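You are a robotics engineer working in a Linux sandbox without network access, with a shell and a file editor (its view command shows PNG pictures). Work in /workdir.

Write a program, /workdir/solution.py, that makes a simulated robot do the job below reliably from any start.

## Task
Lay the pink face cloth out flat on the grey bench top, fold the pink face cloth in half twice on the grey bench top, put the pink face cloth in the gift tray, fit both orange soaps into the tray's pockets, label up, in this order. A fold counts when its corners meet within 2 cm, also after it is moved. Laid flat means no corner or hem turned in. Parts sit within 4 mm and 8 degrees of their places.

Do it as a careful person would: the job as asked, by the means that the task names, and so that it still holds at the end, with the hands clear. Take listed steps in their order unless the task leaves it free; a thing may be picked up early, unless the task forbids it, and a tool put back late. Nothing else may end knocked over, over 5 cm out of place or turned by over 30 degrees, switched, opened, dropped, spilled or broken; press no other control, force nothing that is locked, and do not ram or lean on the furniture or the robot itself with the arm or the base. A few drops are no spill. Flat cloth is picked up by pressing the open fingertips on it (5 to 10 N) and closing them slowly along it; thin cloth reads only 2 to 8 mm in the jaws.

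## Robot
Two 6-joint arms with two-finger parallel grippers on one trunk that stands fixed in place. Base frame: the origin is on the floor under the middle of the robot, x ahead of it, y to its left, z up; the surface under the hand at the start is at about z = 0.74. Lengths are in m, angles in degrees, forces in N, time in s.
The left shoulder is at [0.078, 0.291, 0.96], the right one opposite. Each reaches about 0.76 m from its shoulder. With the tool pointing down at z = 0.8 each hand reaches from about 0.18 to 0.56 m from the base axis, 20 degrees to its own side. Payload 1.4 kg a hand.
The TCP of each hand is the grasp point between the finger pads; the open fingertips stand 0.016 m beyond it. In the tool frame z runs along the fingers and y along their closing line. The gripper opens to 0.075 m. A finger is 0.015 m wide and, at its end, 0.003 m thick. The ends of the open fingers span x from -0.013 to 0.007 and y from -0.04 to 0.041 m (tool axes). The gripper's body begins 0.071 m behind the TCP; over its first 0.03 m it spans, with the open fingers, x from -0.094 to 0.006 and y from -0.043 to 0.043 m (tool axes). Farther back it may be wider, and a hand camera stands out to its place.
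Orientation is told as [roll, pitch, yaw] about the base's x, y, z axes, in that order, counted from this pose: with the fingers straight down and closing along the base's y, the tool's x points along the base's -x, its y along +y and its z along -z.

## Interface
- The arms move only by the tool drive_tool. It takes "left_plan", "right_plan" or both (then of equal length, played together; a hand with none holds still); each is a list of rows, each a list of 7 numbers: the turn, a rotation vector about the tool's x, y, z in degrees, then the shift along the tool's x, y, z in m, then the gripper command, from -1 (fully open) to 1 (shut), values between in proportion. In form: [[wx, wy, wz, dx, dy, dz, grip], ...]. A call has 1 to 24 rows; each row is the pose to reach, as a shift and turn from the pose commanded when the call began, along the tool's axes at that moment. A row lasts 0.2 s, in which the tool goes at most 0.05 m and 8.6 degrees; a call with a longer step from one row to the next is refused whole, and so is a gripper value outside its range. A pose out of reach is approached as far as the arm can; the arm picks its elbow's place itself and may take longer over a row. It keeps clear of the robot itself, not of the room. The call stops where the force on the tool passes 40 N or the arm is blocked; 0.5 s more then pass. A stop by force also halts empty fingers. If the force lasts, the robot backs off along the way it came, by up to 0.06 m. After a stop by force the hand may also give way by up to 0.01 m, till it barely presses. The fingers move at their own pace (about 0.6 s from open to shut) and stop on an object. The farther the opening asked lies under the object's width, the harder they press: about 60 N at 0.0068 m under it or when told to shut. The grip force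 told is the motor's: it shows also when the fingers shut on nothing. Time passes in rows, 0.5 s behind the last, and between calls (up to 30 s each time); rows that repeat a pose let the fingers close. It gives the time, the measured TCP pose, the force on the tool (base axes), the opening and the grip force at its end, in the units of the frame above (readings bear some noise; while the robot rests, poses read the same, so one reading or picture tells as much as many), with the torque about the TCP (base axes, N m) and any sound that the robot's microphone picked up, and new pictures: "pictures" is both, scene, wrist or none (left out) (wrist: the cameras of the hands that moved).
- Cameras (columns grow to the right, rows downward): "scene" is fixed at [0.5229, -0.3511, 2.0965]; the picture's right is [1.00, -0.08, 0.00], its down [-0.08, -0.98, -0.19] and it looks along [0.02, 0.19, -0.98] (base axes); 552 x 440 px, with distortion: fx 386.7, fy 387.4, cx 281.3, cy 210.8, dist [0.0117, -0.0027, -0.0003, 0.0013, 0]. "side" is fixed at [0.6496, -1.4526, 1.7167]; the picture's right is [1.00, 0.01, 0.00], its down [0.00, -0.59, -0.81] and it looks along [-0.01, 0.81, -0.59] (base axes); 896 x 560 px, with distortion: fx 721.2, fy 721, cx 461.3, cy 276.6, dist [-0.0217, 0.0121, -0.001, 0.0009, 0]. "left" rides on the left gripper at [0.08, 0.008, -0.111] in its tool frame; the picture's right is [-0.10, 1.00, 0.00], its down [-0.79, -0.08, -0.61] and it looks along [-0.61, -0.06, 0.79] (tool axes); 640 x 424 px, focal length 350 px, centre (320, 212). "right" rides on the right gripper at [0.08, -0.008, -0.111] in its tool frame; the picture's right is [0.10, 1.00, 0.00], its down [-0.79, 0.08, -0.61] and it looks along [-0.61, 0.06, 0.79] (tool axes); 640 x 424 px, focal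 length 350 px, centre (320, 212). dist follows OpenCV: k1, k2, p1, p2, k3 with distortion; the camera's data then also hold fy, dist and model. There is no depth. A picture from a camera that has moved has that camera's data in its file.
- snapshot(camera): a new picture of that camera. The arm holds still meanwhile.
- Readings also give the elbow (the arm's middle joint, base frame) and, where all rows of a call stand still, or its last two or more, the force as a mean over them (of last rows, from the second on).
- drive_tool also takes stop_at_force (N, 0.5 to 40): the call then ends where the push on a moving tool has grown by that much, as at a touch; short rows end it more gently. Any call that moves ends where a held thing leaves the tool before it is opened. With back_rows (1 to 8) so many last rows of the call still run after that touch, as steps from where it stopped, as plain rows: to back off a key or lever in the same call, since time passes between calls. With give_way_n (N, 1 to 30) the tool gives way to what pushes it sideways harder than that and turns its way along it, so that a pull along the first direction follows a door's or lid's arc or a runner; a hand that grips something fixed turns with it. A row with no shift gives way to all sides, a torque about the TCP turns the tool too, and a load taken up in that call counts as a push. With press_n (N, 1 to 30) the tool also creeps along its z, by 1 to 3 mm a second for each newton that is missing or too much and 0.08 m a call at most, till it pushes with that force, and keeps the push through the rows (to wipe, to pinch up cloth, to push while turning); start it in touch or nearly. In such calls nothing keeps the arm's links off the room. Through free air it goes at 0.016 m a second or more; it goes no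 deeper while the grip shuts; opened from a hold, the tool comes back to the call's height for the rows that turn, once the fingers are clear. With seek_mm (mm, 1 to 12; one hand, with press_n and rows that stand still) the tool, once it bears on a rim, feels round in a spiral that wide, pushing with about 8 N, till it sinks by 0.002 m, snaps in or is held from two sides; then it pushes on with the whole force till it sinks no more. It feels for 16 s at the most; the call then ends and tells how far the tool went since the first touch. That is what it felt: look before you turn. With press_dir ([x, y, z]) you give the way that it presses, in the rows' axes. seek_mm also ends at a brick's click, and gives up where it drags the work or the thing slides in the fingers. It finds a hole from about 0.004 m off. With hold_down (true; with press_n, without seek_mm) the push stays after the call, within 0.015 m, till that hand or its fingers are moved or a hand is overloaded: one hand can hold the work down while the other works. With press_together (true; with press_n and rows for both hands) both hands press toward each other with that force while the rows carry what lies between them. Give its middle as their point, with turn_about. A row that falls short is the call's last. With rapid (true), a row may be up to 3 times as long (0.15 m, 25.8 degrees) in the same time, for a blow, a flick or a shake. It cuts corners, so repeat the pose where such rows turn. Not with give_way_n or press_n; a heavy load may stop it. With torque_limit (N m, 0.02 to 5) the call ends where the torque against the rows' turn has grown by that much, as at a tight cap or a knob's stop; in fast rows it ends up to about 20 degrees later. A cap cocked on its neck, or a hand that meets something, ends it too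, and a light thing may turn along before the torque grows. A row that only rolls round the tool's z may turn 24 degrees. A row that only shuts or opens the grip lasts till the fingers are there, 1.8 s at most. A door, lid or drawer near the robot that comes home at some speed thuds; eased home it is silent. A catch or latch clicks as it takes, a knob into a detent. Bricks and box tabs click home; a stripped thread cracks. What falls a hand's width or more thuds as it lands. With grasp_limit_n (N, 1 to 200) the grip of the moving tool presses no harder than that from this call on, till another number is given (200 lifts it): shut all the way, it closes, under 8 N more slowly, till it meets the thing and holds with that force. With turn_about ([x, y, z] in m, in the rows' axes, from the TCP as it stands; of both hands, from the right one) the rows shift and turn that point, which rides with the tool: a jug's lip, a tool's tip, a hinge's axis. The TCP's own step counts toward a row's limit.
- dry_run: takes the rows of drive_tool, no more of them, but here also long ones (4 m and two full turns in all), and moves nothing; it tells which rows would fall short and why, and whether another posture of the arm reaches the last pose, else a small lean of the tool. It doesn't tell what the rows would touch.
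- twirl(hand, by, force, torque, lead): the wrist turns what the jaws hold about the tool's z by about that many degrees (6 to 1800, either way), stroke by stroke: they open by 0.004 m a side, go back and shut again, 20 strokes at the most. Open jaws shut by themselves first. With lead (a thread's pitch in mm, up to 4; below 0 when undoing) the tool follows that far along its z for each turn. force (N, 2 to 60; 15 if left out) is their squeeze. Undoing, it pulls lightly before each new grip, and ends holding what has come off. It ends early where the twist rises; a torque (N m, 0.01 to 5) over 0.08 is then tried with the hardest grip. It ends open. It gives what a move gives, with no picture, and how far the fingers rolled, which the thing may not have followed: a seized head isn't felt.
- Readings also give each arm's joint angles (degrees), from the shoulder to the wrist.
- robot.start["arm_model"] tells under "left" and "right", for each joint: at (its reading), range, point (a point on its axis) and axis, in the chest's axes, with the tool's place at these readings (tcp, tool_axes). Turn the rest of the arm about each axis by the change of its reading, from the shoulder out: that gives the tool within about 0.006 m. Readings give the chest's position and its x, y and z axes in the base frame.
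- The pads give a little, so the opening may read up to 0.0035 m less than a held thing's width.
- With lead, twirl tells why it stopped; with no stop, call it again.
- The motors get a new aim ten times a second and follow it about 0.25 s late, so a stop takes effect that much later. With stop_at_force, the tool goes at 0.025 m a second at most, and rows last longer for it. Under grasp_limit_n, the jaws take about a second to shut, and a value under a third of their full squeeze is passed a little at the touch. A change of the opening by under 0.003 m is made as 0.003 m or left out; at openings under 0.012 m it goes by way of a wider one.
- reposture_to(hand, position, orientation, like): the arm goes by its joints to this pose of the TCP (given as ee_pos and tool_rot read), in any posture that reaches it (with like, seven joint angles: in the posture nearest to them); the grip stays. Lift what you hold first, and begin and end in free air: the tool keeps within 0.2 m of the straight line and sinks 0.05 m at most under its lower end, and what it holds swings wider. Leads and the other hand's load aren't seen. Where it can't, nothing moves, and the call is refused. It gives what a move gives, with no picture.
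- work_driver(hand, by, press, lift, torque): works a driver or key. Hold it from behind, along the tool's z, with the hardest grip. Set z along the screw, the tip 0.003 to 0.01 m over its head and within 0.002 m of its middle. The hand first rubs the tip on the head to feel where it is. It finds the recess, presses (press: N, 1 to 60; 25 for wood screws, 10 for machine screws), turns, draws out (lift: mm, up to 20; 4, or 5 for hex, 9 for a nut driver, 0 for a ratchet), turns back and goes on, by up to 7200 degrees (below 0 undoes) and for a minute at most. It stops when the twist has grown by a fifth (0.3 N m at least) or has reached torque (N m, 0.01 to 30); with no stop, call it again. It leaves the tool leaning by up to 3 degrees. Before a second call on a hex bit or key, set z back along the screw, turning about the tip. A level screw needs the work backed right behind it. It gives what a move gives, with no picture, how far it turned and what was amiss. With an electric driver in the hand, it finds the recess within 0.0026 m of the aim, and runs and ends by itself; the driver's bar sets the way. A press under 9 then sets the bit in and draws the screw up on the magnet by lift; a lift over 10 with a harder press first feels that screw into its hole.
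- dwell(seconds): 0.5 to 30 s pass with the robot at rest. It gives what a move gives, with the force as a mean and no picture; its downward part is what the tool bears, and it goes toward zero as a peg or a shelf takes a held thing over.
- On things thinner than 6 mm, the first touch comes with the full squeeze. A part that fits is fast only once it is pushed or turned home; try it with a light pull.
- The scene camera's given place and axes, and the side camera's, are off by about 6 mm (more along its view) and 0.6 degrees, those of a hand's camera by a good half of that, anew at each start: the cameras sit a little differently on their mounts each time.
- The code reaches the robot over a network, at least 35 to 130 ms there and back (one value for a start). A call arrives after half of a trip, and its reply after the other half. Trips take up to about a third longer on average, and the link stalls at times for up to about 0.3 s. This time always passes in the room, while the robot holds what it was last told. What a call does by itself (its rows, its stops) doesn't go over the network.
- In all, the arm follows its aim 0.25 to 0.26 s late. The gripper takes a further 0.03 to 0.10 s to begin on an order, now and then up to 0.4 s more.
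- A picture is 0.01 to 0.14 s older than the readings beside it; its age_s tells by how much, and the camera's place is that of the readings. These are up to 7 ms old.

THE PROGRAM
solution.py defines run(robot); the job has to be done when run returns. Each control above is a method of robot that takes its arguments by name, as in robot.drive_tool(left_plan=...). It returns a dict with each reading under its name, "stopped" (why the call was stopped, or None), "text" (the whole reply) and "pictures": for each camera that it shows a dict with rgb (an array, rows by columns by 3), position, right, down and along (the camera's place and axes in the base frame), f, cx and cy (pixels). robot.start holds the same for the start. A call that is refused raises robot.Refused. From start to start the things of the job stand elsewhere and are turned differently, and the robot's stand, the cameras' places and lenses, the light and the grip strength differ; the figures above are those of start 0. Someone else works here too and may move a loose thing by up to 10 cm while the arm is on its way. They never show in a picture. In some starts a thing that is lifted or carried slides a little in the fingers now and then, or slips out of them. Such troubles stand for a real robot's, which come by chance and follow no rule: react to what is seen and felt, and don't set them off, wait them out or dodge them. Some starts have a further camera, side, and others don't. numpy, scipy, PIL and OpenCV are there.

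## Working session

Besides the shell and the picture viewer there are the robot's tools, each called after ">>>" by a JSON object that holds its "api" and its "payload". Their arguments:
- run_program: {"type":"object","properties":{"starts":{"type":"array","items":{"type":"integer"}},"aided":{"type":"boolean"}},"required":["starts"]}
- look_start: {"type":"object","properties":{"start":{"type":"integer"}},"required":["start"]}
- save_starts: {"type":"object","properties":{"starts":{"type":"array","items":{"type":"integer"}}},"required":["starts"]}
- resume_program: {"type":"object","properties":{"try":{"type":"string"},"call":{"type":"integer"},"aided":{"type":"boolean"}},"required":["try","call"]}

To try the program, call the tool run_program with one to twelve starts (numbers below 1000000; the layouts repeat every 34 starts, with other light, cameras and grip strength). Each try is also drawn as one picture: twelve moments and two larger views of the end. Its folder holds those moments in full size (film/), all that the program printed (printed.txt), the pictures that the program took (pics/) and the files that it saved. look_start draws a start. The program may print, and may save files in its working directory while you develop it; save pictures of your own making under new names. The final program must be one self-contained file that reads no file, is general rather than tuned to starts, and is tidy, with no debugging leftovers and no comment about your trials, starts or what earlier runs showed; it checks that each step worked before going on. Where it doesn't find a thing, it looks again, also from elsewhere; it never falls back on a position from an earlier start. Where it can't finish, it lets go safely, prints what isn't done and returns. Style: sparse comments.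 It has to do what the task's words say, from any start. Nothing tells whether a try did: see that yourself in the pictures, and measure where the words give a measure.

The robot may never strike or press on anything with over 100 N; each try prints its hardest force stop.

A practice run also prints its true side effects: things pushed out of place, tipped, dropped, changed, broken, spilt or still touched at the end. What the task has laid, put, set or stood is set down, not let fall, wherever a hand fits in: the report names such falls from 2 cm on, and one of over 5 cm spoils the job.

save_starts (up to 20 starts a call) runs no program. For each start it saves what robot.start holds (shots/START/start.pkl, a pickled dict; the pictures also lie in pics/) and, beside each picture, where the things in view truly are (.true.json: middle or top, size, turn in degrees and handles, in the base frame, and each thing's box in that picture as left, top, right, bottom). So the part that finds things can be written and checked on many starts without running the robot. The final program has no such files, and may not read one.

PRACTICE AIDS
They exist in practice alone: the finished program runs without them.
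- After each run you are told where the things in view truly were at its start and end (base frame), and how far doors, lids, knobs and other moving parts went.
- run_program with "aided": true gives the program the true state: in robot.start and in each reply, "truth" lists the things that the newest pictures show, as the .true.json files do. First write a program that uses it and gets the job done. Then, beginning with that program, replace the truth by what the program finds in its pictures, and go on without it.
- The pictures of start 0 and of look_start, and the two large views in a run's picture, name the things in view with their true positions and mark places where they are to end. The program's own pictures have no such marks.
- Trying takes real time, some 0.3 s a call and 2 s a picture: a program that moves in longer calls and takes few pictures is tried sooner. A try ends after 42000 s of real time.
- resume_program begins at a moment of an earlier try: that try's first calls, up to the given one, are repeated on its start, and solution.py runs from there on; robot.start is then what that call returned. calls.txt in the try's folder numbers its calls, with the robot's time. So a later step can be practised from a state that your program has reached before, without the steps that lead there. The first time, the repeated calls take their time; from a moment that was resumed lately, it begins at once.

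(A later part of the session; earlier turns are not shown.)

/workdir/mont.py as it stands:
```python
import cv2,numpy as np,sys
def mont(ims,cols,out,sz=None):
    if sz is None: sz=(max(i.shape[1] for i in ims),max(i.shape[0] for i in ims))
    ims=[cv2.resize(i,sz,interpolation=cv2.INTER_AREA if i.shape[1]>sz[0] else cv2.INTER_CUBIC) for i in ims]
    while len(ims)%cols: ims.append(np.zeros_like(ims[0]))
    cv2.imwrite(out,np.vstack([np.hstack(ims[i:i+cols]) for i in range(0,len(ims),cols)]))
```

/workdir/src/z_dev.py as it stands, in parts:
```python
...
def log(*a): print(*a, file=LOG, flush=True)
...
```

>>> {"api": "run_program", "payload": {"starts": [2,3,12,19,22,26,5,9,10,8,4,33], "aided": true}}

```text
start 2: the program ran to its end; ended at 235 s after 140 calls; force stops 0; side effects: none; picture: runs/016_start2/film.png
truly, at the start (base frame, m): pink face cloth middle [0.692, 0.328, 0.758], its own corners [[0.685, 0.354, 0.743], [0.561, 0.329, 0.745], [0.607, 0.318, 0.764], [0.762, 0.249, 0.743]], 36% lying open; grey bench top top [0.595, -0.13, 0.74], turned -90.0 degrees; gift tray top [0.57, -0.204, 0.745], turned 169.0 degrees; wooden gift tray middle [0.54, -0.198, 0.756], turned 169.0 degrees; lemongrass guest soap middle [0.282, -0.236, 0.754], turned -97.0 degrees; lemongrass guest soap middle [0.273, -0.313, 0.754], turned -97.0 degrees; white soap tray middle [0.277, -0.274, 0.744], turned -97.0 degrees
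truly, at the end (base frame, m): pink face cloth middle [0.559, -0.277, 0.76], its own corners [[0.581, -0.342, 0.77], [0.587, -0.36, 0.762], [0.583, -0.352, 0.756], [0.575, -0.35, 0.748]], 25% lying open; grey bench top top [0.595, -0.13, 0.74], turned -90.0 degrees; gift tray top [0.538, -0.291, 0.745], turned 169.0 degrees; wooden gift tray middle [0.507, -0.285, 0.756], turned 169.0 degrees; lemongrass guest soap middle [0.282, -0.236, 0.754], turned -97.0 degrees; lemongrass guest soap middle [0.273, -0.313, 0.754], turned -97.0 degrees; white soap tray middle [0.277, -0.274, 0.744], turned -97.0 degrees

start 3: the program ran to its end; ended at 340 s after 184 calls; force stops 0; side effects: none; picture: runs/016_start3/film.png
truly, at the start (base frame, m): pink face cloth middle [0.609, 0.209, 0.757], its own corners [[0.583, 0.229, 0.743], [0.484, 0.196, 0.745], [0.522, 0.184, 0.76], [0.68, 0.132, 0.744]], 36% lying open; grey bench top top [0.545, -0.18, 0.74], turned -90.0 degrees; gift tray top [0.497, -0.19, 0.745], turned -136.0 degrees; wooden gift tray middle [0.475, -0.211, 0.756], turned -136.0 degrees; lemongrass guest soap middle [0.235, -0.256, 0.754], turned -84.0 degrees; lemongrass guest soap middle [0.244, -0.333, 0.754], turned -84.0 degrees; white soap tray middle [0.24, -0.295, 0.744], turned -84.0 degrees
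truly, at the end (base frame, m): pink face cloth middle [0.447, 0.16, 0.743], its own corners [[0.574, 0.299, 0.744], [0.31, 0.286, 0.745], [0.322, 0.025, 0.745], [0.584, 0.031, 0.743]], 100% lying open; grey bench top top [0.545, -0.18, 0.74], turned -90.0 degrees; gift tray top [0.497, -0.19, 0.745], turned -136.0 degrees; wooden gift tray middle [0.475, -0.211, 0.756], turned -136.0 degrees; lemongrass guest soap middle [0.235, -0.256, 0.754], turned -84.0 degrees; lemongrass guest soap middle [0.244, -0.333, 0.754], turned -84.0 degrees; white soap tray middle [0.24, -0.295, 0.744], turned -84.0 degrees

start 12: the program ran to its end; ended at 309 s after 209 calls; force stops 0; side effects: none; picture: runs/016_start12/film.png
truly, at the start (base frame, m): pink face cloth middle [0.586, 0.335, 0.757], its own corners [[0.568, 0.353, 0.743], [0.461, 0.325, 0.745], [0.501, 0.309, 0.765], [0.659, 0.258, 0.744]], 37% lying open; grey bench top top [0.545, -0.08, 0.74], turned -90.0 degrees; gift tray top [0.424, -0.212, 0.745], turned -77.0 degrees; wooden gift tray middle [0.431, -0.242, 0.756], turned -77.0 degrees; lemongrass guest soap middle [0.242, -0.153, 0.754], turned -98.0 degrees; lemongrass guest soap middle [0.231, -0.231, 0.754], turned -98.0 degrees; white soap tray middle [0.236, -0.192, 0.744], turned -98.0 degrees
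truly, at the end (base frame, m): pink face cloth middle [0.454, -0.243, 0.763], its own corners [[0.58, -0.271, 0.743], [0.375, -0.285, 0.777], [0.374, -0.305, 0.749], [0.378, -0.284, 0.754]], 29% lying open; grey bench top top [0.545, -0.08, 0.74], turned -90.0 degrees; gift tray top [0.423, -0.212, 0.745], turned -77.0 degrees; wooden gift tray middle [0.43, -0.242, 0.756], turned -77.0 degrees; lemongrass guest soap middle [0.242, -0.153, 0.754], turned -98.0 degrees; lemongrass guest soap middle [0.231, -0.231, 0.754], turned -98.0 degrees; white soap tray middle [0.236, -0.192, 0.744], turned -98.0 degrees

start 19: the program ran to its end; ended at 344 s after 207 calls; force stops 0; side effects: none; picture: runs/016_start19/film.png
truly, at the start (base frame, m): pink face cloth middle [0.591, 0.442, 0.758], its own corners [[0.572, 0.466, 0.743], [0.465, 0.441, 0.745], [0.5, 0.43, 0.762], [0.657, 0.361, 0.743]], 37% lying open; grey bench top top [0.595, -0.03, 0.74], turned -90.0 degrees; gift tray top [0.479, -0.28, 0.745], turned 72.0 degrees; wooden gift tray middle [0.488, -0.251, 0.756], turned 72.0 degrees; lemongrass guest soap middle [0.292, -0.131, 0.754], turned -100.0 degrees; lemongrass guest soap middle [0.278, -0.208, 0.754], turned -100.0 degrees; white soap tray middle [0.285, -0.17, 0.744], turned -100.0 degrees
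truly, at the end (base frame, m): pink face cloth middle [0.444, 0.157, 0.743], its own corners [[0.56, 0.302, 0.743], [0.588, 0.034, 0.743], [0.32, 0.016, 0.746], [0.304, 0.278, 0.745]], 100% lying open; grey bench top top [0.595, -0.03, 0.74], turned -90.0 degrees; gift tray top [0.479, -0.28, 0.745], turned 72.0 degrees; wooden gift tray middle [0.488, -0.251, 0.756], turned 72.0 degrees; lemongrass guest soap middle [0.292, -0.131, 0.754], turned -100.0 degrees; lemongrass guest soap middle [0.278, -0.208, 0.754], turned -100.0 degrees; white soap tray middle [0.285, -0.17, 0.744], turned -100.0 degrees

start 22: the program ran to its end; ended at 346 s after 214 calls; force stops 0; side effects: none; picture: runs/016_start22/film.png
truly, at the start (base frame, m): pink face cloth middle [0.577, 0.281, 0.757], its own corners [[0.554, 0.291, 0.743], [0.449, 0.281, 0.745], [0.486, 0.268, 0.76], [0.64, 0.197, 0.743]], 36% lying open; grey bench top top [0.545, -0.13, 0.74], turned -90.0 degrees; gift tray top [0.484, -0.338, 0.745], turned 144.0 degrees; wooden gift tray middle [0.459, -0.32, 0.756], turned 144.0 degrees; lemongrass guest soap middle [0.24, -0.231, 0.754], turned -90.0 degrees; lemongrass guest soap middle [0.24, -0.309, 0.754], turned -90.0 degrees; white soap tray middle [0.24, -0.27, 0.744], turned -90.0 degrees
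truly, at the end (base frame, m): pink face cloth middle [0.498, -0.321, 0.76], its own corners [[0.498, -0.391, 0.771], [0.503, -0.417, 0.761], [0.506, -0.413, 0.752], [0.505, -0.403, 0.748]], 26% lying open; grey bench top top [0.545, -0.13, 0.74], turned -90.0 degrees; gift tray top [0.484, -0.338, 0.745], turned 144.0 degrees; wooden gift tray middle [0.458, -0.32, 0.756], turned 144.0 degrees; lemongrass guest soap middle [0.24, -0.231, 0.754], turned -90.0 degrees; lemongrass guest soap middle [0.24, -0.309, 0.754], turned -90.0 degrees; white soap tray middle [0.24, -0.27, 0.744], turned -90.0 degrees

start 26: the program ran to its end; ended at 299 s after 160 calls; force stops 0; side effects: none; picture: runs/016_start26/film.png
truly, at the start (base frame, m): pink face cloth middle [0.571, 0.231, 0.758], its own corners [[0.551, 0.254, 0.743], [0.446, 0.227, 0.745], [0.48, 0.222, 0.762], [0.642, 0.149, 0.743]], 35% lying open; grey bench top top [0.545, -0.18, 0.74], turned -90.0 degrees; gift tray top [0.415, -0.39, 0.745], turned 76.0 degrees; wooden gift tray middle [0.422, -0.36, 0.756], turned 76.0 degrees; lemongrass guest soap middle [0.237, -0.279, 0.754], turned -95.0 degrees; lemongrass guest soap middle [0.231, -0.356, 0.754], turned -95.0 degrees; white soap tray middle [0.234, -0.317, 0.744], turned -95.0 degrees
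truly, at the end (base frame, m): pink face cloth middle [0.456, 0.209, 0.745], its own corners [[0.575, 0.349, 0.768], [0.328, 0.337, 0.745], [0.331, 0.07, 0.749], [0.594, 0.1, 0.748]], 94% lying open; grey bench top top [0.545, -0.18, 0.74], turned -90.0 degrees; gift tray top [0.415, -0.39, 0.745], turned 76.0 degrees; wooden gift tray middle [0.422, -0.36, 0.756], turned 76.0 degrees; lemongrass guest soap middle [0.237, -0.279, 0.754], turned -95.0 degrees; lemongrass guest soap middle [0.231, -0.356, 0.754], turned -95.0 degrees; white soap tray middle [0.234, -0.317, 0.744], turned -95.0 degrees; pen pot middle [0.875, 0.35, 0.789], turned 90.0 degrees; ball of twine middle [0.88, 0.24, 0.775], turned 120.0 degrees

start 5: the program ran to its end; ended at 243 s after 170 calls; force stops 0; side effects: none; picture: runs/016_start5/film.png
truly, at the start (base frame, m): pink face cloth middle [0.594, 0.407, 0.757], its own corners [[0.586, 0.433, 0.743], [0.467, 0.4, 0.745], [0.505, 0.36, 0.759], [0.668, 0.336, 0.743]], 39% lying open; grey bench top top [0.595, -0.03, 0.74], turned -90.0 degrees; gift tray top [0.557, -0.186, 0.745], turned -109.0 degrees; wooden gift tray middle [0.547, -0.215, 0.756], turned -109.0 degrees; lemongrass guest soap middle [0.295, -0.103, 0.754], turned -91.0 degrees; lemongrass guest soap middle [0.294, -0.181, 0.754], turned -91.0 degrees; white soap tray middle [0.295, -0.142, 0.744], turned -91.0 degrees
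truly, at the end (base frame, m): pink face cloth middle [0.582, -0.175, 0.76], its own corners [[0.589, -0.247, 0.766], [0.588, -0.269, 0.759], [0.59, -0.268, 0.749], [0.59, -0.251, 0.748]], 26% lying open; grey bench top top [0.595, -0.03, 0.74], turned -90.0 degrees; gift tray top [0.557, -0.186, 0.745], turned -109.0 degrees; wooden gift tray middle [0.547, -0.215, 0.756], turned -109.0 degrees; lemongrass guest soap middle [0.295, -0.103, 0.754], turned -91.0 degrees; lemongrass guest soap middle [0.294, -0.181, 0.754], turned -91.0 degrees; white soap tray middle [0.295, -0.142, 0.744], turned -91.0 degrees

start 9: the program ran to its end; ended at 340 s after 195 calls; force stops 0; side effects: none; picture: runs/016_start9/film.png
truly, at the start (base frame, m): pink face cloth middle [0.583, 0.406, 0.758], its own corners [[0.58, 0.433, 0.743], [0.454, 0.407, 0.745], [0.494, 0.385, 0.762], [0.651, 0.328, 0.743]], 37% lying open; grey bench top top [0.595, -0.03, 0.74], turned -90.0 degrees; gift tray top [0.553, -0.059, 0.745], turned -146.0 degrees; wooden gift tray middle [0.527, -0.076, 0.756], turned -146.0 degrees; lemongrass guest soap middle [0.293, -0.106, 0.754], turned -103.0 degrees; lemongrass guest soap middle [0.276, -0.182, 0.754], turned -103.0 degrees; white soap tray middle [0.285, -0.144, 0.744], turned -103.0 degrees
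truly, at the end (base frame, m): pink face cloth middle [0.402, 0.272, 0.752], its own corners [[0.3, 0.138, 0.75], [0.335, 0.35, 0.743], [0.558, 0.337, 0.747], [0.469, 0.24, 0.743]], 53% lying open; grey bench top top [0.595, -0.03, 0.74], turned -90.0 degrees; gift tray top [0.553, -0.059, 0.745], turned -146.0 degrees; wooden gift tray middle [0.527, -0.076, 0.756], turned -146.0 degrees; lemongrass guest soap middle [0.293, -0.106, 0.754], turned -103.0 degrees; lemongrass guest soap middle [0.276, -0.182, 0.754], turned -103.0 degrees; white soap tray middle [0.285, -0.144, 0.744], turned -103.0 degrees

start 10: the program ran to its end; ended at 226 s after 159 calls; force stops 0; side effects: none; picture: runs/016_start10/film.png
truly, at the start (base frame, m): pink face cloth middle [0.613, 0.449, 0.758], its own corners [[0.604, 0.473, 0.743], [0.485, 0.457, 0.745], [0.521, 0.416, 0.761], [0.678, 0.367, 0.743]], 39% lying open; grey bench top top [0.595, -0.03, 0.74], turned -90.0 degrees; gift tray top [0.557, -0.184, 0.745], turned -140.0 degrees; wooden gift tray middle [0.534, -0.204, 0.756], turned -140.0 degrees; lemongrass guest soap middle [0.284, -0.128, 0.754], turned -98.0 degrees; lemongrass guest soap middle [0.274, -0.206, 0.754], turned -98.0 degrees; white soap tray middle [0.279, -0.167, 0.744], turned -98.0 degrees
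truly, at the end (base frame, m): pink face cloth middle [0.593, -0.18, 0.761], its own corners [[0.572, -0.242, 0.78], [0.564, -0.262, 0.775], [0.568, -0.254, 0.748], [0.568, -0.248, 0.748]], 26% lying open; grey bench top top [0.595, -0.03, 0.74], turned -90.0 degrees; gift tray top [0.556, -0.176, 0.745], turned -140.0 degrees; wooden gift tray middle [0.532, -0.196, 0.756], turned -140.0 degrees; lemongrass guest soap middle [0.284, -0.128, 0.754], turned -98.0 degrees; lemongrass guest soap middle [0.274, -0.206, 0.754], turned -98.0 degrees; white soap tray middle [0.279, -0.167, 0.744], turned -98.0 degrees

start 8: the program ran to its end; ended at 333 s after 191 calls; force stops 0; side effects: none; picture: runs/016_start8/film.png
truly, at the start (base frame, m): pink face cloth middle [0.598, 0.228, 0.756], its own corners [[0.598, 0.267, 0.743], [0.469, 0.212, 0.75], [0.531, 0.127, 0.745], [0.693, 0.175, 0.744]], 43% lying open; grey bench top top [0.545, -0.18, 0.74], turned -90.0 degrees; gift tray top [0.481, -0.342, 0.745], turned 159.0 degrees; wooden gift tray middle [0.452, -0.33, 0.756], turned 159.0 degrees; lemongrass guest soap middle [0.235, -0.284, 0.754], turned -98.0 degrees; lemongrass guest soap middle [0.224, -0.362, 0.754], turned -98.0 degrees; white soap tray middle [0.23, -0.323, 0.744], turned -98.0 degrees
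truly, at the end (base frame, m): pink face cloth middle [0.478, 0.149, 0.743], its own corners [[0.328, 0.265, 0.743], [0.359, 0.006, 0.747], [0.623, 0.029, 0.745], [0.592, 0.295, 0.743]], 100% lying open; grey bench top top [0.545, -0.18, 0.74], turned -90.0 degrees; gift tray top [0.481, -0.342, 0.745], turned 159.0 degrees; wooden gift tray middle [0.452, -0.33, 0.756], turned 159.0 degrees; lemongrass guest soap middle [0.235, -0.284, 0.754], turned -98.0 degrees; lemongrass guest soap middle [0.224, -0.362, 0.754], turned -98.0 degrees; white soap tray middle [0.23, -0.323, 0.744], turned -98.0 degrees

start 4: the program ran to its end; ended at 212 s after 143 calls; force stops 0; side effects: none; picture: runs/016_start4/film.png
truly, at the start (base frame, m): pink face cloth middle [0.625, 0.208, 0.755], its own corners [[0.624, 0.242, 0.742], [0.502, 0.247, 0.746], [0.527, 0.112, 0.743], [0.686, 0.118, 0.743]], 48% lying open; grey bench top top [0.545, -0.18, 0.74], turned -90.0 degrees; gift tray top [0.438, -0.208, 0.745], turned -79.0 degrees; wooden gift tray middle [0.444, -0.238, 0.756], turned -79.0 degrees; lemongrass guest soap middle [0.237, -0.267, 0.754], turned -87.0 degrees; lemongrass guest soap middle [0.241, -0.345, 0.754], turned -87.0 degrees; white soap tray middle [0.239, -0.306, 0.744], turned -87.0 degrees
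truly, at the end (base frame, m): pink face cloth middle [0.432, -0.144, 0.759], its own corners [[0.373, -0.193, 0.77], [0.379, -0.225, 0.748], [0.375, -0.213, 0.748], [0.394, -0.198, 0.748]], 28% lying open; grey bench top top [0.545, -0.18, 0.74], turned -90.0 degrees; gift tray top [0.415, -0.144, 0.745], turned -79.0 degrees; wooden gift tray middle [0.421, -0.174, 0.756], turned -79.0 degrees; lemongrass guest soap middle [0.237, -0.267, 0.754], turned -87.0 degrees; lemongrass guest soap middle [0.241, -0.345, 0.754], turned -87.0 degrees; white soap tray middle [0.239, -0.306, 0.744], turned -87.0 degrees

start 33: the program ran to its end; ended at 353 s after 205 calls; force stops 0; side effects: none; picture: runs/016_start33/film.png
truly, at the start (base frame, m): pink face cloth middle [0.558, 0.271, 0.756], its own corners [[0.548, 0.295, 0.743], [0.43, 0.263, 0.745], [0.481, 0.191, 0.752], [0.643, 0.202, 0.743]], 40% lying open; grey bench top top [0.545, -0.13, 0.74], turned -90.0 degrees; gift tray top [0.461, -0.246, 0.745], turned -119.0 degrees; wooden gift tray middle [0.445, -0.273, 0.756], turned -119.0 degrees; lemongrass guest soap middle [0.232, -0.236, 0.754], turned -103.0 degrees; lemongrass guest soap middle [0.214, -0.312, 0.754], turned -103.0 degrees; white soap tray middle [0.223, -0.274, 0.744], turned -103.0 degrees
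truly, at the end (base frame, m): pink face cloth middle [0.47, 0.202, 0.743], its own corners [[0.563, 0.366, 0.748], [0.317, 0.299, 0.743], [0.373, 0.04, 0.747], [0.63, 0.114, 0.743]], 99% lying open; grey bench top top [0.545, -0.13, 0.74], turned -90.0 degrees; gift tray top [0.461, -0.246, 0.745], turned -119.0 degrees; wooden gift tray middle [0.445, -0.273, 0.756], turned -119.0 degrees; lemongrass guest soap middle [0.232, -0.236, 0.754], turned -103.0 degrees; lemongrass guest soap middle [0.214, -0.312, 0.754], turned -103.0 degrees; white soap tray middle [0.223, -0.274, 0.744], turned -103.0 degrees; pen pot middle [0.875, 0.4, 0.789], turned 90.0 degrees; ball of twine middle [0.88, 0.29, 0.775], turned 120.0 degrees
```

```bash
cd /workdir; cat > sm.sh <<'E'
r=$1; shift
for n in "$@"; do echo == $n $(grep -h "^LOOK\|^PULL\|^LAY" runs/${r}_start$n/log.txt | sed 's/LOOK t=\([0-9]*\).*area=\([0-9.]*\).*/\2/; s/PULL.*/P/; s/LAY \(.\).*/L\1/' | tr '\n' ' '); grep -h "^VAR\|^ST \|  |\|None\|Failed\|off centre\|^NOTE${X}" runs/${r}_start$n/log.txt | grep -v "^ST views" | sed 's/np.float64//g' | tr -d "'" | cut -c1-${W:-170}; done
E
W=150 sh sm.sh 016 2 3 12 19 22 26 5 9 10 8 4 33
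```

```text
== 2 0.37 P 0.77 Lc 0.98 0.51 0.26 0.25
VAR {out1: 0, d1: 0.02, lean1: 5, s2: 0.03, out2: 0, lean2: 9, d3: 0.036, lean3: 17, s3: 0.04}
ST fold1 B-A[0, -8] C-D[16, -9] z [3, 15, 15, 5] A [425, 58] D [412, 325] top 21 t=142
  sight left None [ -0. -33.] 0.46
ST placed B[0, -5] C[-7, 34] D[-21, 35] max=46 z [3, 15, 44, 31] A [448, 15] top 55 t=169
ST fold2 B[1, -5] C[4, -4] D[-14, 10] max=23 z [3, 10, 16, 22] A [457, 47] top 55 t=183
ST held B[7, 9] C[11, 9] D[-1, 17] max=17 z [3, 22, 33, 22] A [451, -17] top 54 t=215
ST down B[18, 5] C[22, 6] D[9, 12] max=23 z [8, 35, 46, 35] A [629, -219] top 49 t=227
ST stow B[8, 0] C[14, -7] D[4, 9] max=19 z [8, 16, 22, 30] A [632, -231] top 47 t=235
off centre 0.015 0.018
== 3 0.37 P 0.45 P 0.69 P 0.67 P 0.68 P 0.71 Le 0.76 Lc 0.99 Le 1.01 Le 1.02 Le
VAR {out1: 25, d1: 0.02, lean1: 8, s2: 0.03, out2: 0, lean2: 12, d3: 0.045, lean3: 14, s3: 0.04}
NOTE doubled
  | EXC Traceback (most recent call last):
    raise Failed(the cloth does not lie flat)
<run_path>.Failed: the cloth does not lie flat
== 12 0.38 P 0.38 P 0.38 P 0.72 P 0.92 Le 0.92 P 0.84 Le 1.01 0.53 0.29 0.29
VAR {out1: 0, d1: 0.026, lean1: 4, s2: 0.05, out2: 0, lean2: 9, d3: 0.036, lean3: 17, s3: 0.04}
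  sight left None [0. 0.] 0.28
  sight left None [-2. 18.] 0.69
  | [stopped in row 9 (left hand): the held thing left the tool; the commanded pose is now the measured one]
NOTE doubled
ST fold1 B-A[-3, -4] C-D[-29, 15] z [3, 19, 4, 3] A [453, 62] D [470, 315] top 19 t=216
  sight left None [28. 11.] 0.92
ST placed B[1, -5] C[-13, 39] D[19, 15] max=47 z [3, 15, 22, 41] A [461, 34] top 57 t=242
ST fold2 B[1, -7] C[0, 4] D[25, -7] max=28 z [3, 9, 32, 8] A [458, 68] top 42 t=250
ST held B[-4, 8] C[-7, 9] D[19, 7] max=26 z [3, 22, 34, 36] A [462, 44] top 42 t=289
ST down B-A[-33, -168] C-D[-21, 4] z [3, 30, 43, 46] A [384, 514] D [371, 342] top 46 t=301
ST stow B-A[-32, -200] C-D[-19, 5] z [3, 14, 37, 9] A [392, 506] D [380, 298] top 52 t=309
off centre 0.037 0.031
== 19 0.37 P 0.53 P 0.92 Le 1.02 Le 1.02 Le 1.01 Le 1.01 P 1.00 Lc 1.00 P 0.82 Lc
VAR {out1: 25, d1: 0.02, lean1: 5, s2: 0.05, out2: 0, lean2: 12, d3: 0.045, lean3: 14, s3: 0.062}
  | [stopped in row 10 (left hand): the held thing left the tool; the commanded pose is now the measured one]
  | [stopped in row 8 (right hand): the held thing left the tool; the commanded pose is now the measured one]
  | EXC Traceback (most recent call last):
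    raise Failed(the cloth does not lie flat)
<run_path>.Failed: the cloth does not lie flat
== 22 0.36 P 0.56 P 0.67 P 0.56 Le 0.51 P 0.72 Le 0.99 0.51 0.26 0.25
VAR {out1: 0, d1: 0.02, lean1: 8, s2: 0.03, out2: 0, lean2: 9, d3: 0.036, lean3: 17, s3: 0.062}
  | ["left hand out of reach, approached as far as the arm can: row 1 (row 1: the arm cant take that pose from this posture; short by 0.0 m and 3.0 de
ST fold1 B-A[8, -6] C-D[25, -15] z [3, 11, 11, 3] A [421, 39] D [413, 303] top 23 t=254
  sight left None [  1. -17.] 0.34
ST placed B[6, -7] C[10, 31] D[-21, 37] max=52 z [3, 14, 30, 28] A [424, -3] top 58 t=286
ST fold2 B[8, -6] C[1, -15] D[-17, 10] max=32 z [3, 8, 18, 32] A [432, 14] top 54 t=295
ST held B[5, -5] C[-1, 7] D[-19, 16] max=31 z [3, 13, 39, 29] A [427, -23] top 47 t=326
ST down B[2, -8] C[4, -3] D[-15, 8] max=24 z [8, 12, 43, 39] A [644, -36] top 54 t=338
ST stow B[7, -8] C[6, -13] D[-13, 6] max=26 z [8, 12, 21, 31] A [645, -35] top 55 t=346
off centre 0.003 0.014
== 26 0.36 P 0.42 P 0.69 P 0.67 P 0.98 Le 0.98 Le 0.98 Le 0.98 Lc 0.98 P 0.80 P
VAR {out1: 25, d1: 0.026, lean1: 4, s2: 0.03, out2: 0, lean2: 12, d3: 0.045, lean3: 14, s3: 0.062}
  sight right None [ 1. 86.] 0.95
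  sight right None [ 1. 86.] 0.95
  sight right None [ 1. 86.] 0.84
  | EXC Traceback (most recent call last):
    raise Failed(the cloth does not lie flat)
<run_path>.Failed: the cloth does not lie flat
== 5 0.41 P 0.80 P 0.84 Le 1.03 0.52 0.27 0.26
VAR {out1: 0, d1: 0.02, lean1: 5, s2: 0.05, out2: 25, lean2: 9, d3: 0.036, lean3: 17, s3: 0.04}
ST fold1 B-A[9, -4] C-D[15, -11] z [3, 9, 16, 3] A [437, 10] D [431, 277] top 22 t=154
ST placed B[9, -2] C[9, 0] D[-9, 13] max=23 z [3, 10, 23, 19] A [443, 10] top 53 t=186
ST fold2 B[9, -3] C[12, -5] D[-4, 6] max=19 z [3, 9, 17, 23] A [445, 16] top 52 t=194
ST held B[12, -1] C[8, -1] D[-4, 3] max=16 z [11, 18, 48, 38] A [439, 15] top 51 t=223
ST down B[12, -1] C[7, -5] D[-4, 0] max=16 z [26, 33, 64, 53] A [638, -32] top 64 t=234
ST stow B[5, -16] C[4, -18] D[-2, 3] max=22 z [8, 9, 19, 26] A [639, -50] top 39 t=243
off centre 0.024 0.017
== 9 0.39 P 0.80 P 0.82 Lc 0.98 Le 1.01 Le 1.01 Lc 0.29 P 0.31 P 0.33 P 0.48 P
VAR {out1: 25, d1: 0.02, lean1: 8, s2: 0.05, out2: 25, lean2: 12, d3: 0.045, lean3: 14, s3: 0.04}
  | [stopped in row 8 (right hand): the held thing left the tool; the commanded pose is now the measured one]
  | [stopped in row 14 (left hand): the held thing left the tool; the commanded pose is now the measured one]
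  | [stopped in row 5 (left hand): the held thing left the tool; the commanded pose is now the measured one]
  | EXC Traceback (most recent call last):
    raise Failed(the cloth does not lie flat)
<run_path>.Failed: the cloth does not lie flat
== 10 0.39 P 0.81 P 0.86 Le 1.02 0.53 0.27 0.26
VAR {out1: 0, d1: 0.026, lean1: 4, s2: 0.03, out2: 25, lean2: 9, d3: 0.036, lean3: 17, s3: 0.04}
ST fold1 B-A[9, -3] C-D[14, -6] z [3, 16, 8, 3] A [425, 36] D [420, 301] top 21 t=136
ST placed B[11, -5] C[14, 20] D[-10, 26] max=37 z [3, 7, 31, 17] A [445, 6] top 47 t=168
ST fold2 B[12, -6] C[7, -6] D[-1, 15] max=24 z [3, 7, 24, 29] A [443, -10] top 50 t=176
ST held B[9, -3] C[17, 3] D[6, 11] max=17 z [4, 4, 34, 25] A [435, 49] top 45 t=206
ST down B[5, -4] C[23, 3] D[11, 13] max=23 z [10, 14, 39, 33] A [538, 290] top 55 t=217
ST stow B[5, -4] C[8, -12] D[-2, 7] max=22 z [8, 8, 35, 40] A [551, 284] top 52 t=225
off centre 0.025 0.017
== 8 0.44 P 0.78 Le 1.04 Le 1.04 Le 1.04 Lc 1.01 Lc 1.02 P 1.03 P 1.03 P 0.93 Le
VAR {out1: 25, d1: 0.02, lean1: 5, s2: 0.03, out2: 25, lean2: 12, d3: 0.045, lean3: 14, s3: 0.062}
  | EXC Traceback (most recent call last):
    raise Failed(the cloth does not lie flat)
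<run_path>.Failed: the cloth does not lie flat
== 4 0.49 P 0.75 Le 1.01 0.54 0.28 0.29
VAR {out1: 0, d1: 0.02, lean1: 8, s2: 0.05, out2: 25, lean2: 9, d3: 0.036, lean3: 17, s3: 0.062}
ST fold1 B-A[8, -10] C-D[42, -13] z [3, 8, 9, 5] A [440, 91] D [408, 353] top 22 t=124
ST placed B[6, -12] C[8, -14] D[-31, 3] max=43 z [3, 12, 21, 22] A [440, 92] top 57 t=148
ST fold2 B[8, -11] C[13, -16] D[-23, -12] max=37 z [3, 5, 10, 21] A [441, 103] top 48 t=156
ST held B[14, 6] C[17, -1] D[-12, 14] max=33 z [3, 15, 28, 41] A [436, 87] top 49 t=192
ST down B[11, -5] C[20, -13] D[-12, 0] max=35 z [8, 21, 38, 52] A [270, 348] top 57 t=204
ST stow B[11, -22] C[24, -20] D[-9, -20] max=33 z [8, 8, 8, 30] A [270, 349] top 41 t=212
off centre 0.004 0.016
== 33 0.40 P 0.68 Lc 0.97 Le 1.01 Le 1.01 Le 1.01 Le 1.01 Le 1.01 P 0.98 Le 1.02 P
VAR {out1: 25, d1: 0.026, lean1: 4, s2: 0.05, out2: 25, lean2: 12, d3: 0.045, lean3: 14, s3: 0.062}
  | EXC Traceback (most recent call last):
    raise Failed(the cloth does not lie flat)
<run_path>.Failed: the cloth does not lie flat
```

```bash
cd /workdir; cat > seg.sh <<'E'
r=$1; a=$2; b=$3; shift 3
for n in "$@"; do echo == $n; awk "/^$a/{f=1} /^$b/{f=0} f" runs/${r}_start$n/log.txt | grep -v "^LOOK\|^$a" | grep -v "${V:-carry}" | sed 's/np.float64//g; s/  */ /g; s/\. / /g; s/\.\]/]/g; s/\[ /[/g' | tr -d "'" | cut -c1-${W:-130}; done
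E
sh seg.sh 016 FOLD1 FOLD2 4 22 5
```

```text
== 4
 sight left [0 0] [-4 5] 0.98
 sight right [-4 -1] [-4 -1] 0.97
 sight left [0 1] [-4 5] 0.98
 sight right [0 -1] [-8 -2] 0.97
 touch t=79 l p=[0.296 0.268 0.759] e=[-1.3 -0.2 0.4] rot=[8 -4 -85] F=[0 -1 8] w=0.0315 ff=0.0
 touch t=79 r p=[0.315 0.021 0.758] e=[-1 0.2 -0.5] rot=[-8 -18 98] F=[2 2 12] w=0.0315 ff=0.1
 sight left [0 2] [-4 6] 0.97
 gauge l in=-1.8 side=-2.0 level=5.3
 sight right [1 -3] [-8 -3] 0.97
 gauge r in=-2.1 side=3.4 level=2.6
 pinch t=82 l p=[0.308 0.268 0.759] e=[-3.2 -1.9 2.2] rot=[7 -4 -86] F=[-6 -2 9] w=0.0025 ff=53.3
 pinch t=82 r p=[0.324 0.026 0.757] e=[-5.8 3.8 0.2] rot=[-7 -18 98] F=[-7 -4 9] w=0.0035 ff=7.3
 regrip t=84 r p=[0.327 0.027 0.758] e=[-2.8 5 1.4] rot=[-8 -19 98] F=[-5 -3 7] w=0.0022 ff=53.0
 sight left [-28 7] [-4 8] 0.96
 sight right [-15 17] [-7 -6] 0.97
 sight left [-5 3] [-32 15] 0.97
 sight right [-1 3] [-22 12] 0.94
 sight left [-4 2] [-37 18] 0.95
 sight right [1 -5] [-23 14] 0.93
 miss {l: ((-6.8), (4.7)), r: ((-1.7), (-6.0))}
 sight left [-3 2] [-41 20] 0.94
 sight right [-10 4] [-22 9] 0.99
 miss {l: ((-3.4), (4.0)), r: ((-9.8), (1.3))}
 sight left [-2 4] [-44 22] 0.95
 sight right [4 6] [-32 13] 0.95
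 miss {l: ((-1.0), (3.8)), r: ((1.9), (2.7))}
 placed t=106 l p=[0.402 0.29 0.767] e=[-0.6 0.4 0.5] rot=[-0 -4 -85] F=[-6 1 5] w=0.0025 ff=52.7
 placed t=106 r p=[0.438 0.047 0.768] e=[2.2 2.9 1.6] rot=[-1 -18 96] F=[8 10 -1] w=0.0022 ff=52.9
ST fold1 B-A[8, -10] C-D[42, -13] z [3, 8, 9, 5] A [440, 91] D [408, 353] top 22 t=124
== 22
 sight left [2 -1] [-5 -9] 0.98
 sight right [-1 1] [-6 -6] 0.99
 sight left [-2 1] [-3 -10] 0.97
 sight right [0 -1] [-7 -5] 0.98
 touch t=218 l p=[0.305 0.252 0.758] e=[-1.9 0.1 -0.9] rot=[7 -4 -88] F=[2 -1 12] w=0.0321 ff=0.0
 touch t=218 r p=[0.311 0.02 0.759] e=[-1.6 -0.6 0.5] rot=[-8 -14 94] F=[2 3 10] w=0.0315 ff=0.0
 sight left [-2 3] [-5 -9] 0.97
 gauge l in=-0.2 side=-3.0 level=3.8
 sight right [0 -4] [-7 -6] 0.97
 gauge r in=-1.8 side=3.5 level=4.2
 pinch t=222 l p=[0.313 0.254 0.759] e=[-8.1 1.9 1.8] rot=[6 -3 -88] F=[-7 -1 14] w=0.0044 ff=16.4
 pinch t=222 r p=[0.322 0.023 0.759] e=[-5.5 2.5 2.1] rot=[-8 -14 94] F=[-6 -4 8] w=0.0027 ff=18.6
 regrip t=223 l p=[0.317 0.253 0.758] e=[-4.2 1.1 1.2] rot=[7 -3 -88] F=[-6 -2 11] w=0.0029 ff=51.5
 regrip t=223 r p=[0.325 0.023 0.758] e=[-2.3 2.3 1.5] rot=[-8 -14 94] F=[-4 -3 7] w=0.0023 ff=58.5
 sight left [-8 6] [-7 -6] 0.97
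 sight right [-11 11] [-7 -10] 0.98
 sight left [-2 2] [-15 0] 0.97
 sight right [0 -1] [-18 1] 0.97
 sight left [-3 1] [-17 2] 0.98
 sight right [-1 -2] [-18 0] 0.97
 miss {l: ((-6.6), (0.4)), r: ((-4.2), (-4.2))}
 sight left [3 0] [-20 3] 0.93
 sight right [-4 0] [-19 -2] 0.96
 miss {l: ((1.6), (1.5)), r: ((-3.6), (-1.2))}
 sight left [2 -2] [-17 3] 0.94
 sight right [-11 0] [-23 -2] 0.94
 miss {l: ((0.7), (-0.9)), r: ((-10.6), (-0.9))}
 placed t=244 l p=[0.439 0.261 0.768] e=[1.2 -1.1 0.8] rot=[0 -4 -88] F=[1 -1 6] w=0.0027 ff=49.6
 placed t=244 r p=[0.441 0.024 0.767] e=[-0.5 1.3 0.4] rot=[-0 -14 92] F=[-10 -7 2] w=0.0023 ff=58.3
 | ["left hand out of reach, approached as far as the arm can: row 1 (row 1: the arm cant take that pose from this posture; short 
 reposture t=255 l p=[0.21 0.529 0.917] e=[-0.4 -1.3 -9 ] rot=[-1 1 54] F=[-0 1 -4] w=0.0745 ff=0.1
 reposture t=256 r p=[0.209 -0.53 0.926] e=[-1.1 0.3 0.3] rot=[-0 0 -55] F=[-1 1 0] w=0.075 ff=0.1
ST fold1 B-A[8, -6] C-D[25, -15] z [3, 11, 11, 3] A [421, 39] D [413, 303] top 23 t=254
== 5
 sight left [-2 2] [-12 12] 0.95
 sight right [2 -1] [-10 -2] 0.97
 sight left [1 1] [-14 14] 0.94
 sight right [1 1] [-8 -3] 0.97
 touch t=118 l p=[0.29 0.279 0.755] e=[-5.2 -0 -3.7] rot=[4 -4 -85] F=[-0 -3 4] w=0.0323 ff=0.1
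 touch t=118 r p=[0.327 0.023 0.76 ] e=[3.2 3.7 2.7] rot=[-6 -19 97] F=[-0 2 9] w=0.0321 ff=0.0
 sight left [-2 -2] [-13 15] 0.94
 gauge l in=-3.1 side=2.3 level=-0.7
 sight right [0 -4] [-7 -2] 0.97
 gauge r in=4.1 side=7.6 level=4.5
 pinch t=121 l p=[0.301 0.277 0.755] e=[-4.9 -3.7 -1.9] rot=[4 -5 -85] F=[-6 -1 5] w=0.0021 ff=24.2
 pinch t=121 r p=[0.338 0.026 0.761] e=[-5.1 1.3 4 ] rot=[-4 -18 97] F=[-7 -5 9] w=0.0032 ff=22.5
 sight left [-15 -5] [-15 13] 0.96
 sight right [-19 0] [-7 -6] 0.96
 sight left [2 -3] [-30 8] 0.96
 sight right [-1 0] [-26 -6] 0.97
 sight left [-5 -2] [-28 5] 0.97
 sight right [-1 -1] [-27 -6] 0.96
 miss {l: ((-5.9), (-1.8)), r: ((-3.3), (-2.1))}
 sight left [-3 -7] [-33 3] 0.98
 sight right [0 0] [-28 -7] 0.96
 miss {l: ((-3.7), (-7.3)), r: ((-0.9), (-0.8))}
 sight left [-6 -4] [-36 -4] 0.99
 sight right [-2 -1] [-28 -7] 0.96
 miss {l: ((-5.6), (-3.8)), r: ((-1.1), (-0.2))}
 placed t=141 l p=[0.422 0.27 0.766] e=[-0.7 0.2 -0.8] rot=[-0 -4 -85] F=[-6 2 2] w=0.0021 ff=24.8
 placed t=141 r p=[0.443 0.026 0.767] e=[-0.9 -0.7 0.4] rot=[0 -18 95] F=[-7 -5 5] w=0.0029 ff=22.2
ST fold1 B-A[9, -4] C-D[15, -11] z [3, 9, 16, 3] A [437, 10] D [431, 277] top 22 t=154
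```

```bash
cd /workdir; cat > f1.py <<'E'
import sys,glob,cv2,re
from mont import mont
ims=[]
for n in sys.argv[2:]:
    d=f'runs/{sys.argv[1]}_start{n}/'; looks=re.findall(r'LOOK t=(\d+)/\d+ area=([\d.]+)',open(d+'log.txt').read()); fs=sorted(glob.glob(d+'pics/*_scene.png'))[1:]
    k=[i for i,(t,a) in enumerate(looks) if i and float(a)<0.6 and float(looks[i-1][1])>0.95][0]
    for h in ('left','right'):
        ws=[f for f in sorted(glob.glob(d+f'pics/*_{h}.png')) if fs[k-1]<f<fs[k]]
        for f in (ws[2],ws[3],ws[6],ws[-1]):
            im=cv2.imread(f)[50:310,220:420].copy(); cv2.putText(im,n+':'+f.split('/')[-1][:5],(5,18),0,0.55,(0,0,255),2); ims.append(im)
mont(ims,8,'v/m0.png',(220,286))
E
python3 f1.py 016 4 22 5 2 10
```

```text
(no output)
```

View /workdir/v/m0.png

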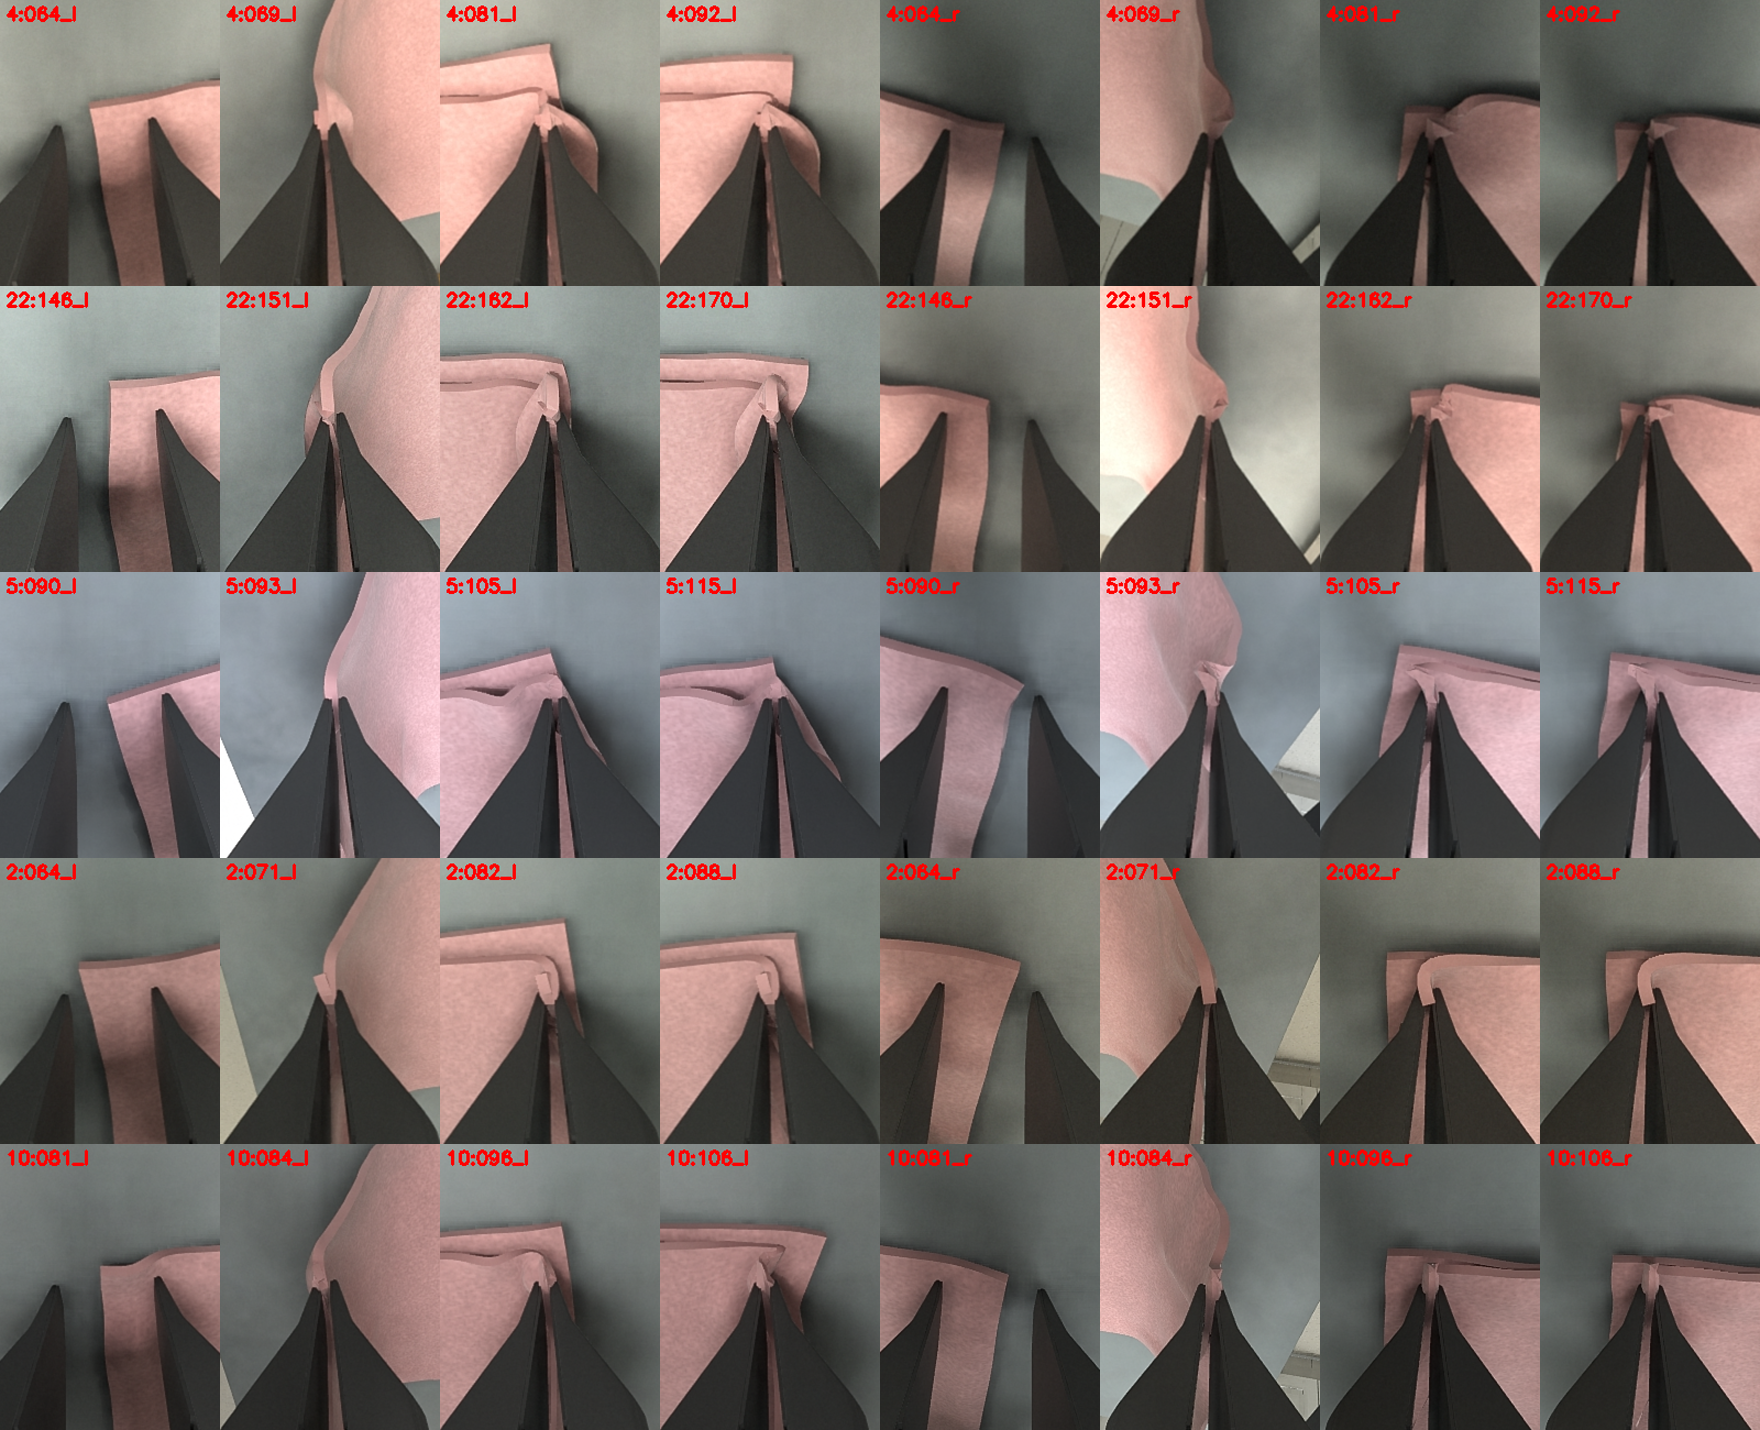

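```bash
cd /workdir; cat > f3.py <<'E'
import sys,glob,cv2,re
from mont import mont
ims=[]; idx=eval(sys.argv[2])
for n in sys.argv[3:]:
    d=f'runs/{sys.argv[1]}_start{n}/'; ws=sorted(glob.glob(d+'pics/*_right.png'))
    for k in idx:
        f=ws[k]; im=cv2.imread(f)[0:340,110:530].copy(); cv2.putText(im,n+':'+f.split('/')[-1][:3],(5,25),0,0.8,(0,0,255),2); ims.append(im)
mont(ims,len(idx),'v/m0.png',(300,243))
E
python3 f3.py 016 "(-6,-5,-4,-3,-2,-1)" 2 22 5 10 4 12; V="carry\|sight" sh seg.sh 016 STOW XXX 2 22 5 10 4 12 | grep "==\|gauge\|pinch\|regrip\|tray" | cut -c1-110
```

```text
== 2
 tray [-19.997 -79.43 -4.35 ]
 gauge r in=-4.6 side=-3.9 level=14.5
 pinch t=214 r p=[0.427 0.018 0.766] e=[3 -8.8 4.8] rot=[16 -11 -1] F=[-6 -8 10] w=0.009 ff=41.1
== 22
 tray [1.505 6.751 3.152]
 gauge r in=-1.9 side=-2.8 level=15.1
 pinch t=325 r p=[0.377 0.009 0.766] e=[0.6 -8.3 4.9] rot=[16 0 1] F=[-6 -8 10] w=0.0078 ff=29.5
== 5
 tray [-2.914 10.747 -4.92 ]
 gauge r in=0.0 side=-6.6 level=15.8
 pinch t=222 r p=[0.418 0.041 0.767] e=[-0.4 -6.5 6 ] rot=[16 -5 1] F=[-8 -8 9] w=0.0086 ff=48.1
== 10
 tray [4.391 14.315 -0.26 ]
 gauge r in=-0.4 side=-4.3 level=15.7
 pinch t=205 r p=[0.418 -0.003 0.767] e=[0.3 -6.8 6.2] rot=[16 0 -9] F=[-8 -7 10] w=0.008 ff=43.9
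== 4
 tray [-15.7 80.427 0.917]
 gauge r in=2.4 side=-7.1 level=16.2
 pinch t=192 r p=[0.406 0.081 0.769] e=[1.9 -8.8 7.5] rot=[16 -0 -4] F=[-8 -9 9] w=0.0085 ff=51.4
== 12
 tray [21.223 -2.962 2.889]
 gauge r in=-2.0 side=2.7 level=16.7
 pinch t=288 r p=[0.436 0.066 0.772] e=[-3.1 -10.6 10.5] rot=[18 0 1] F=[9 3 9] w=0.0071 ff=37.2
```

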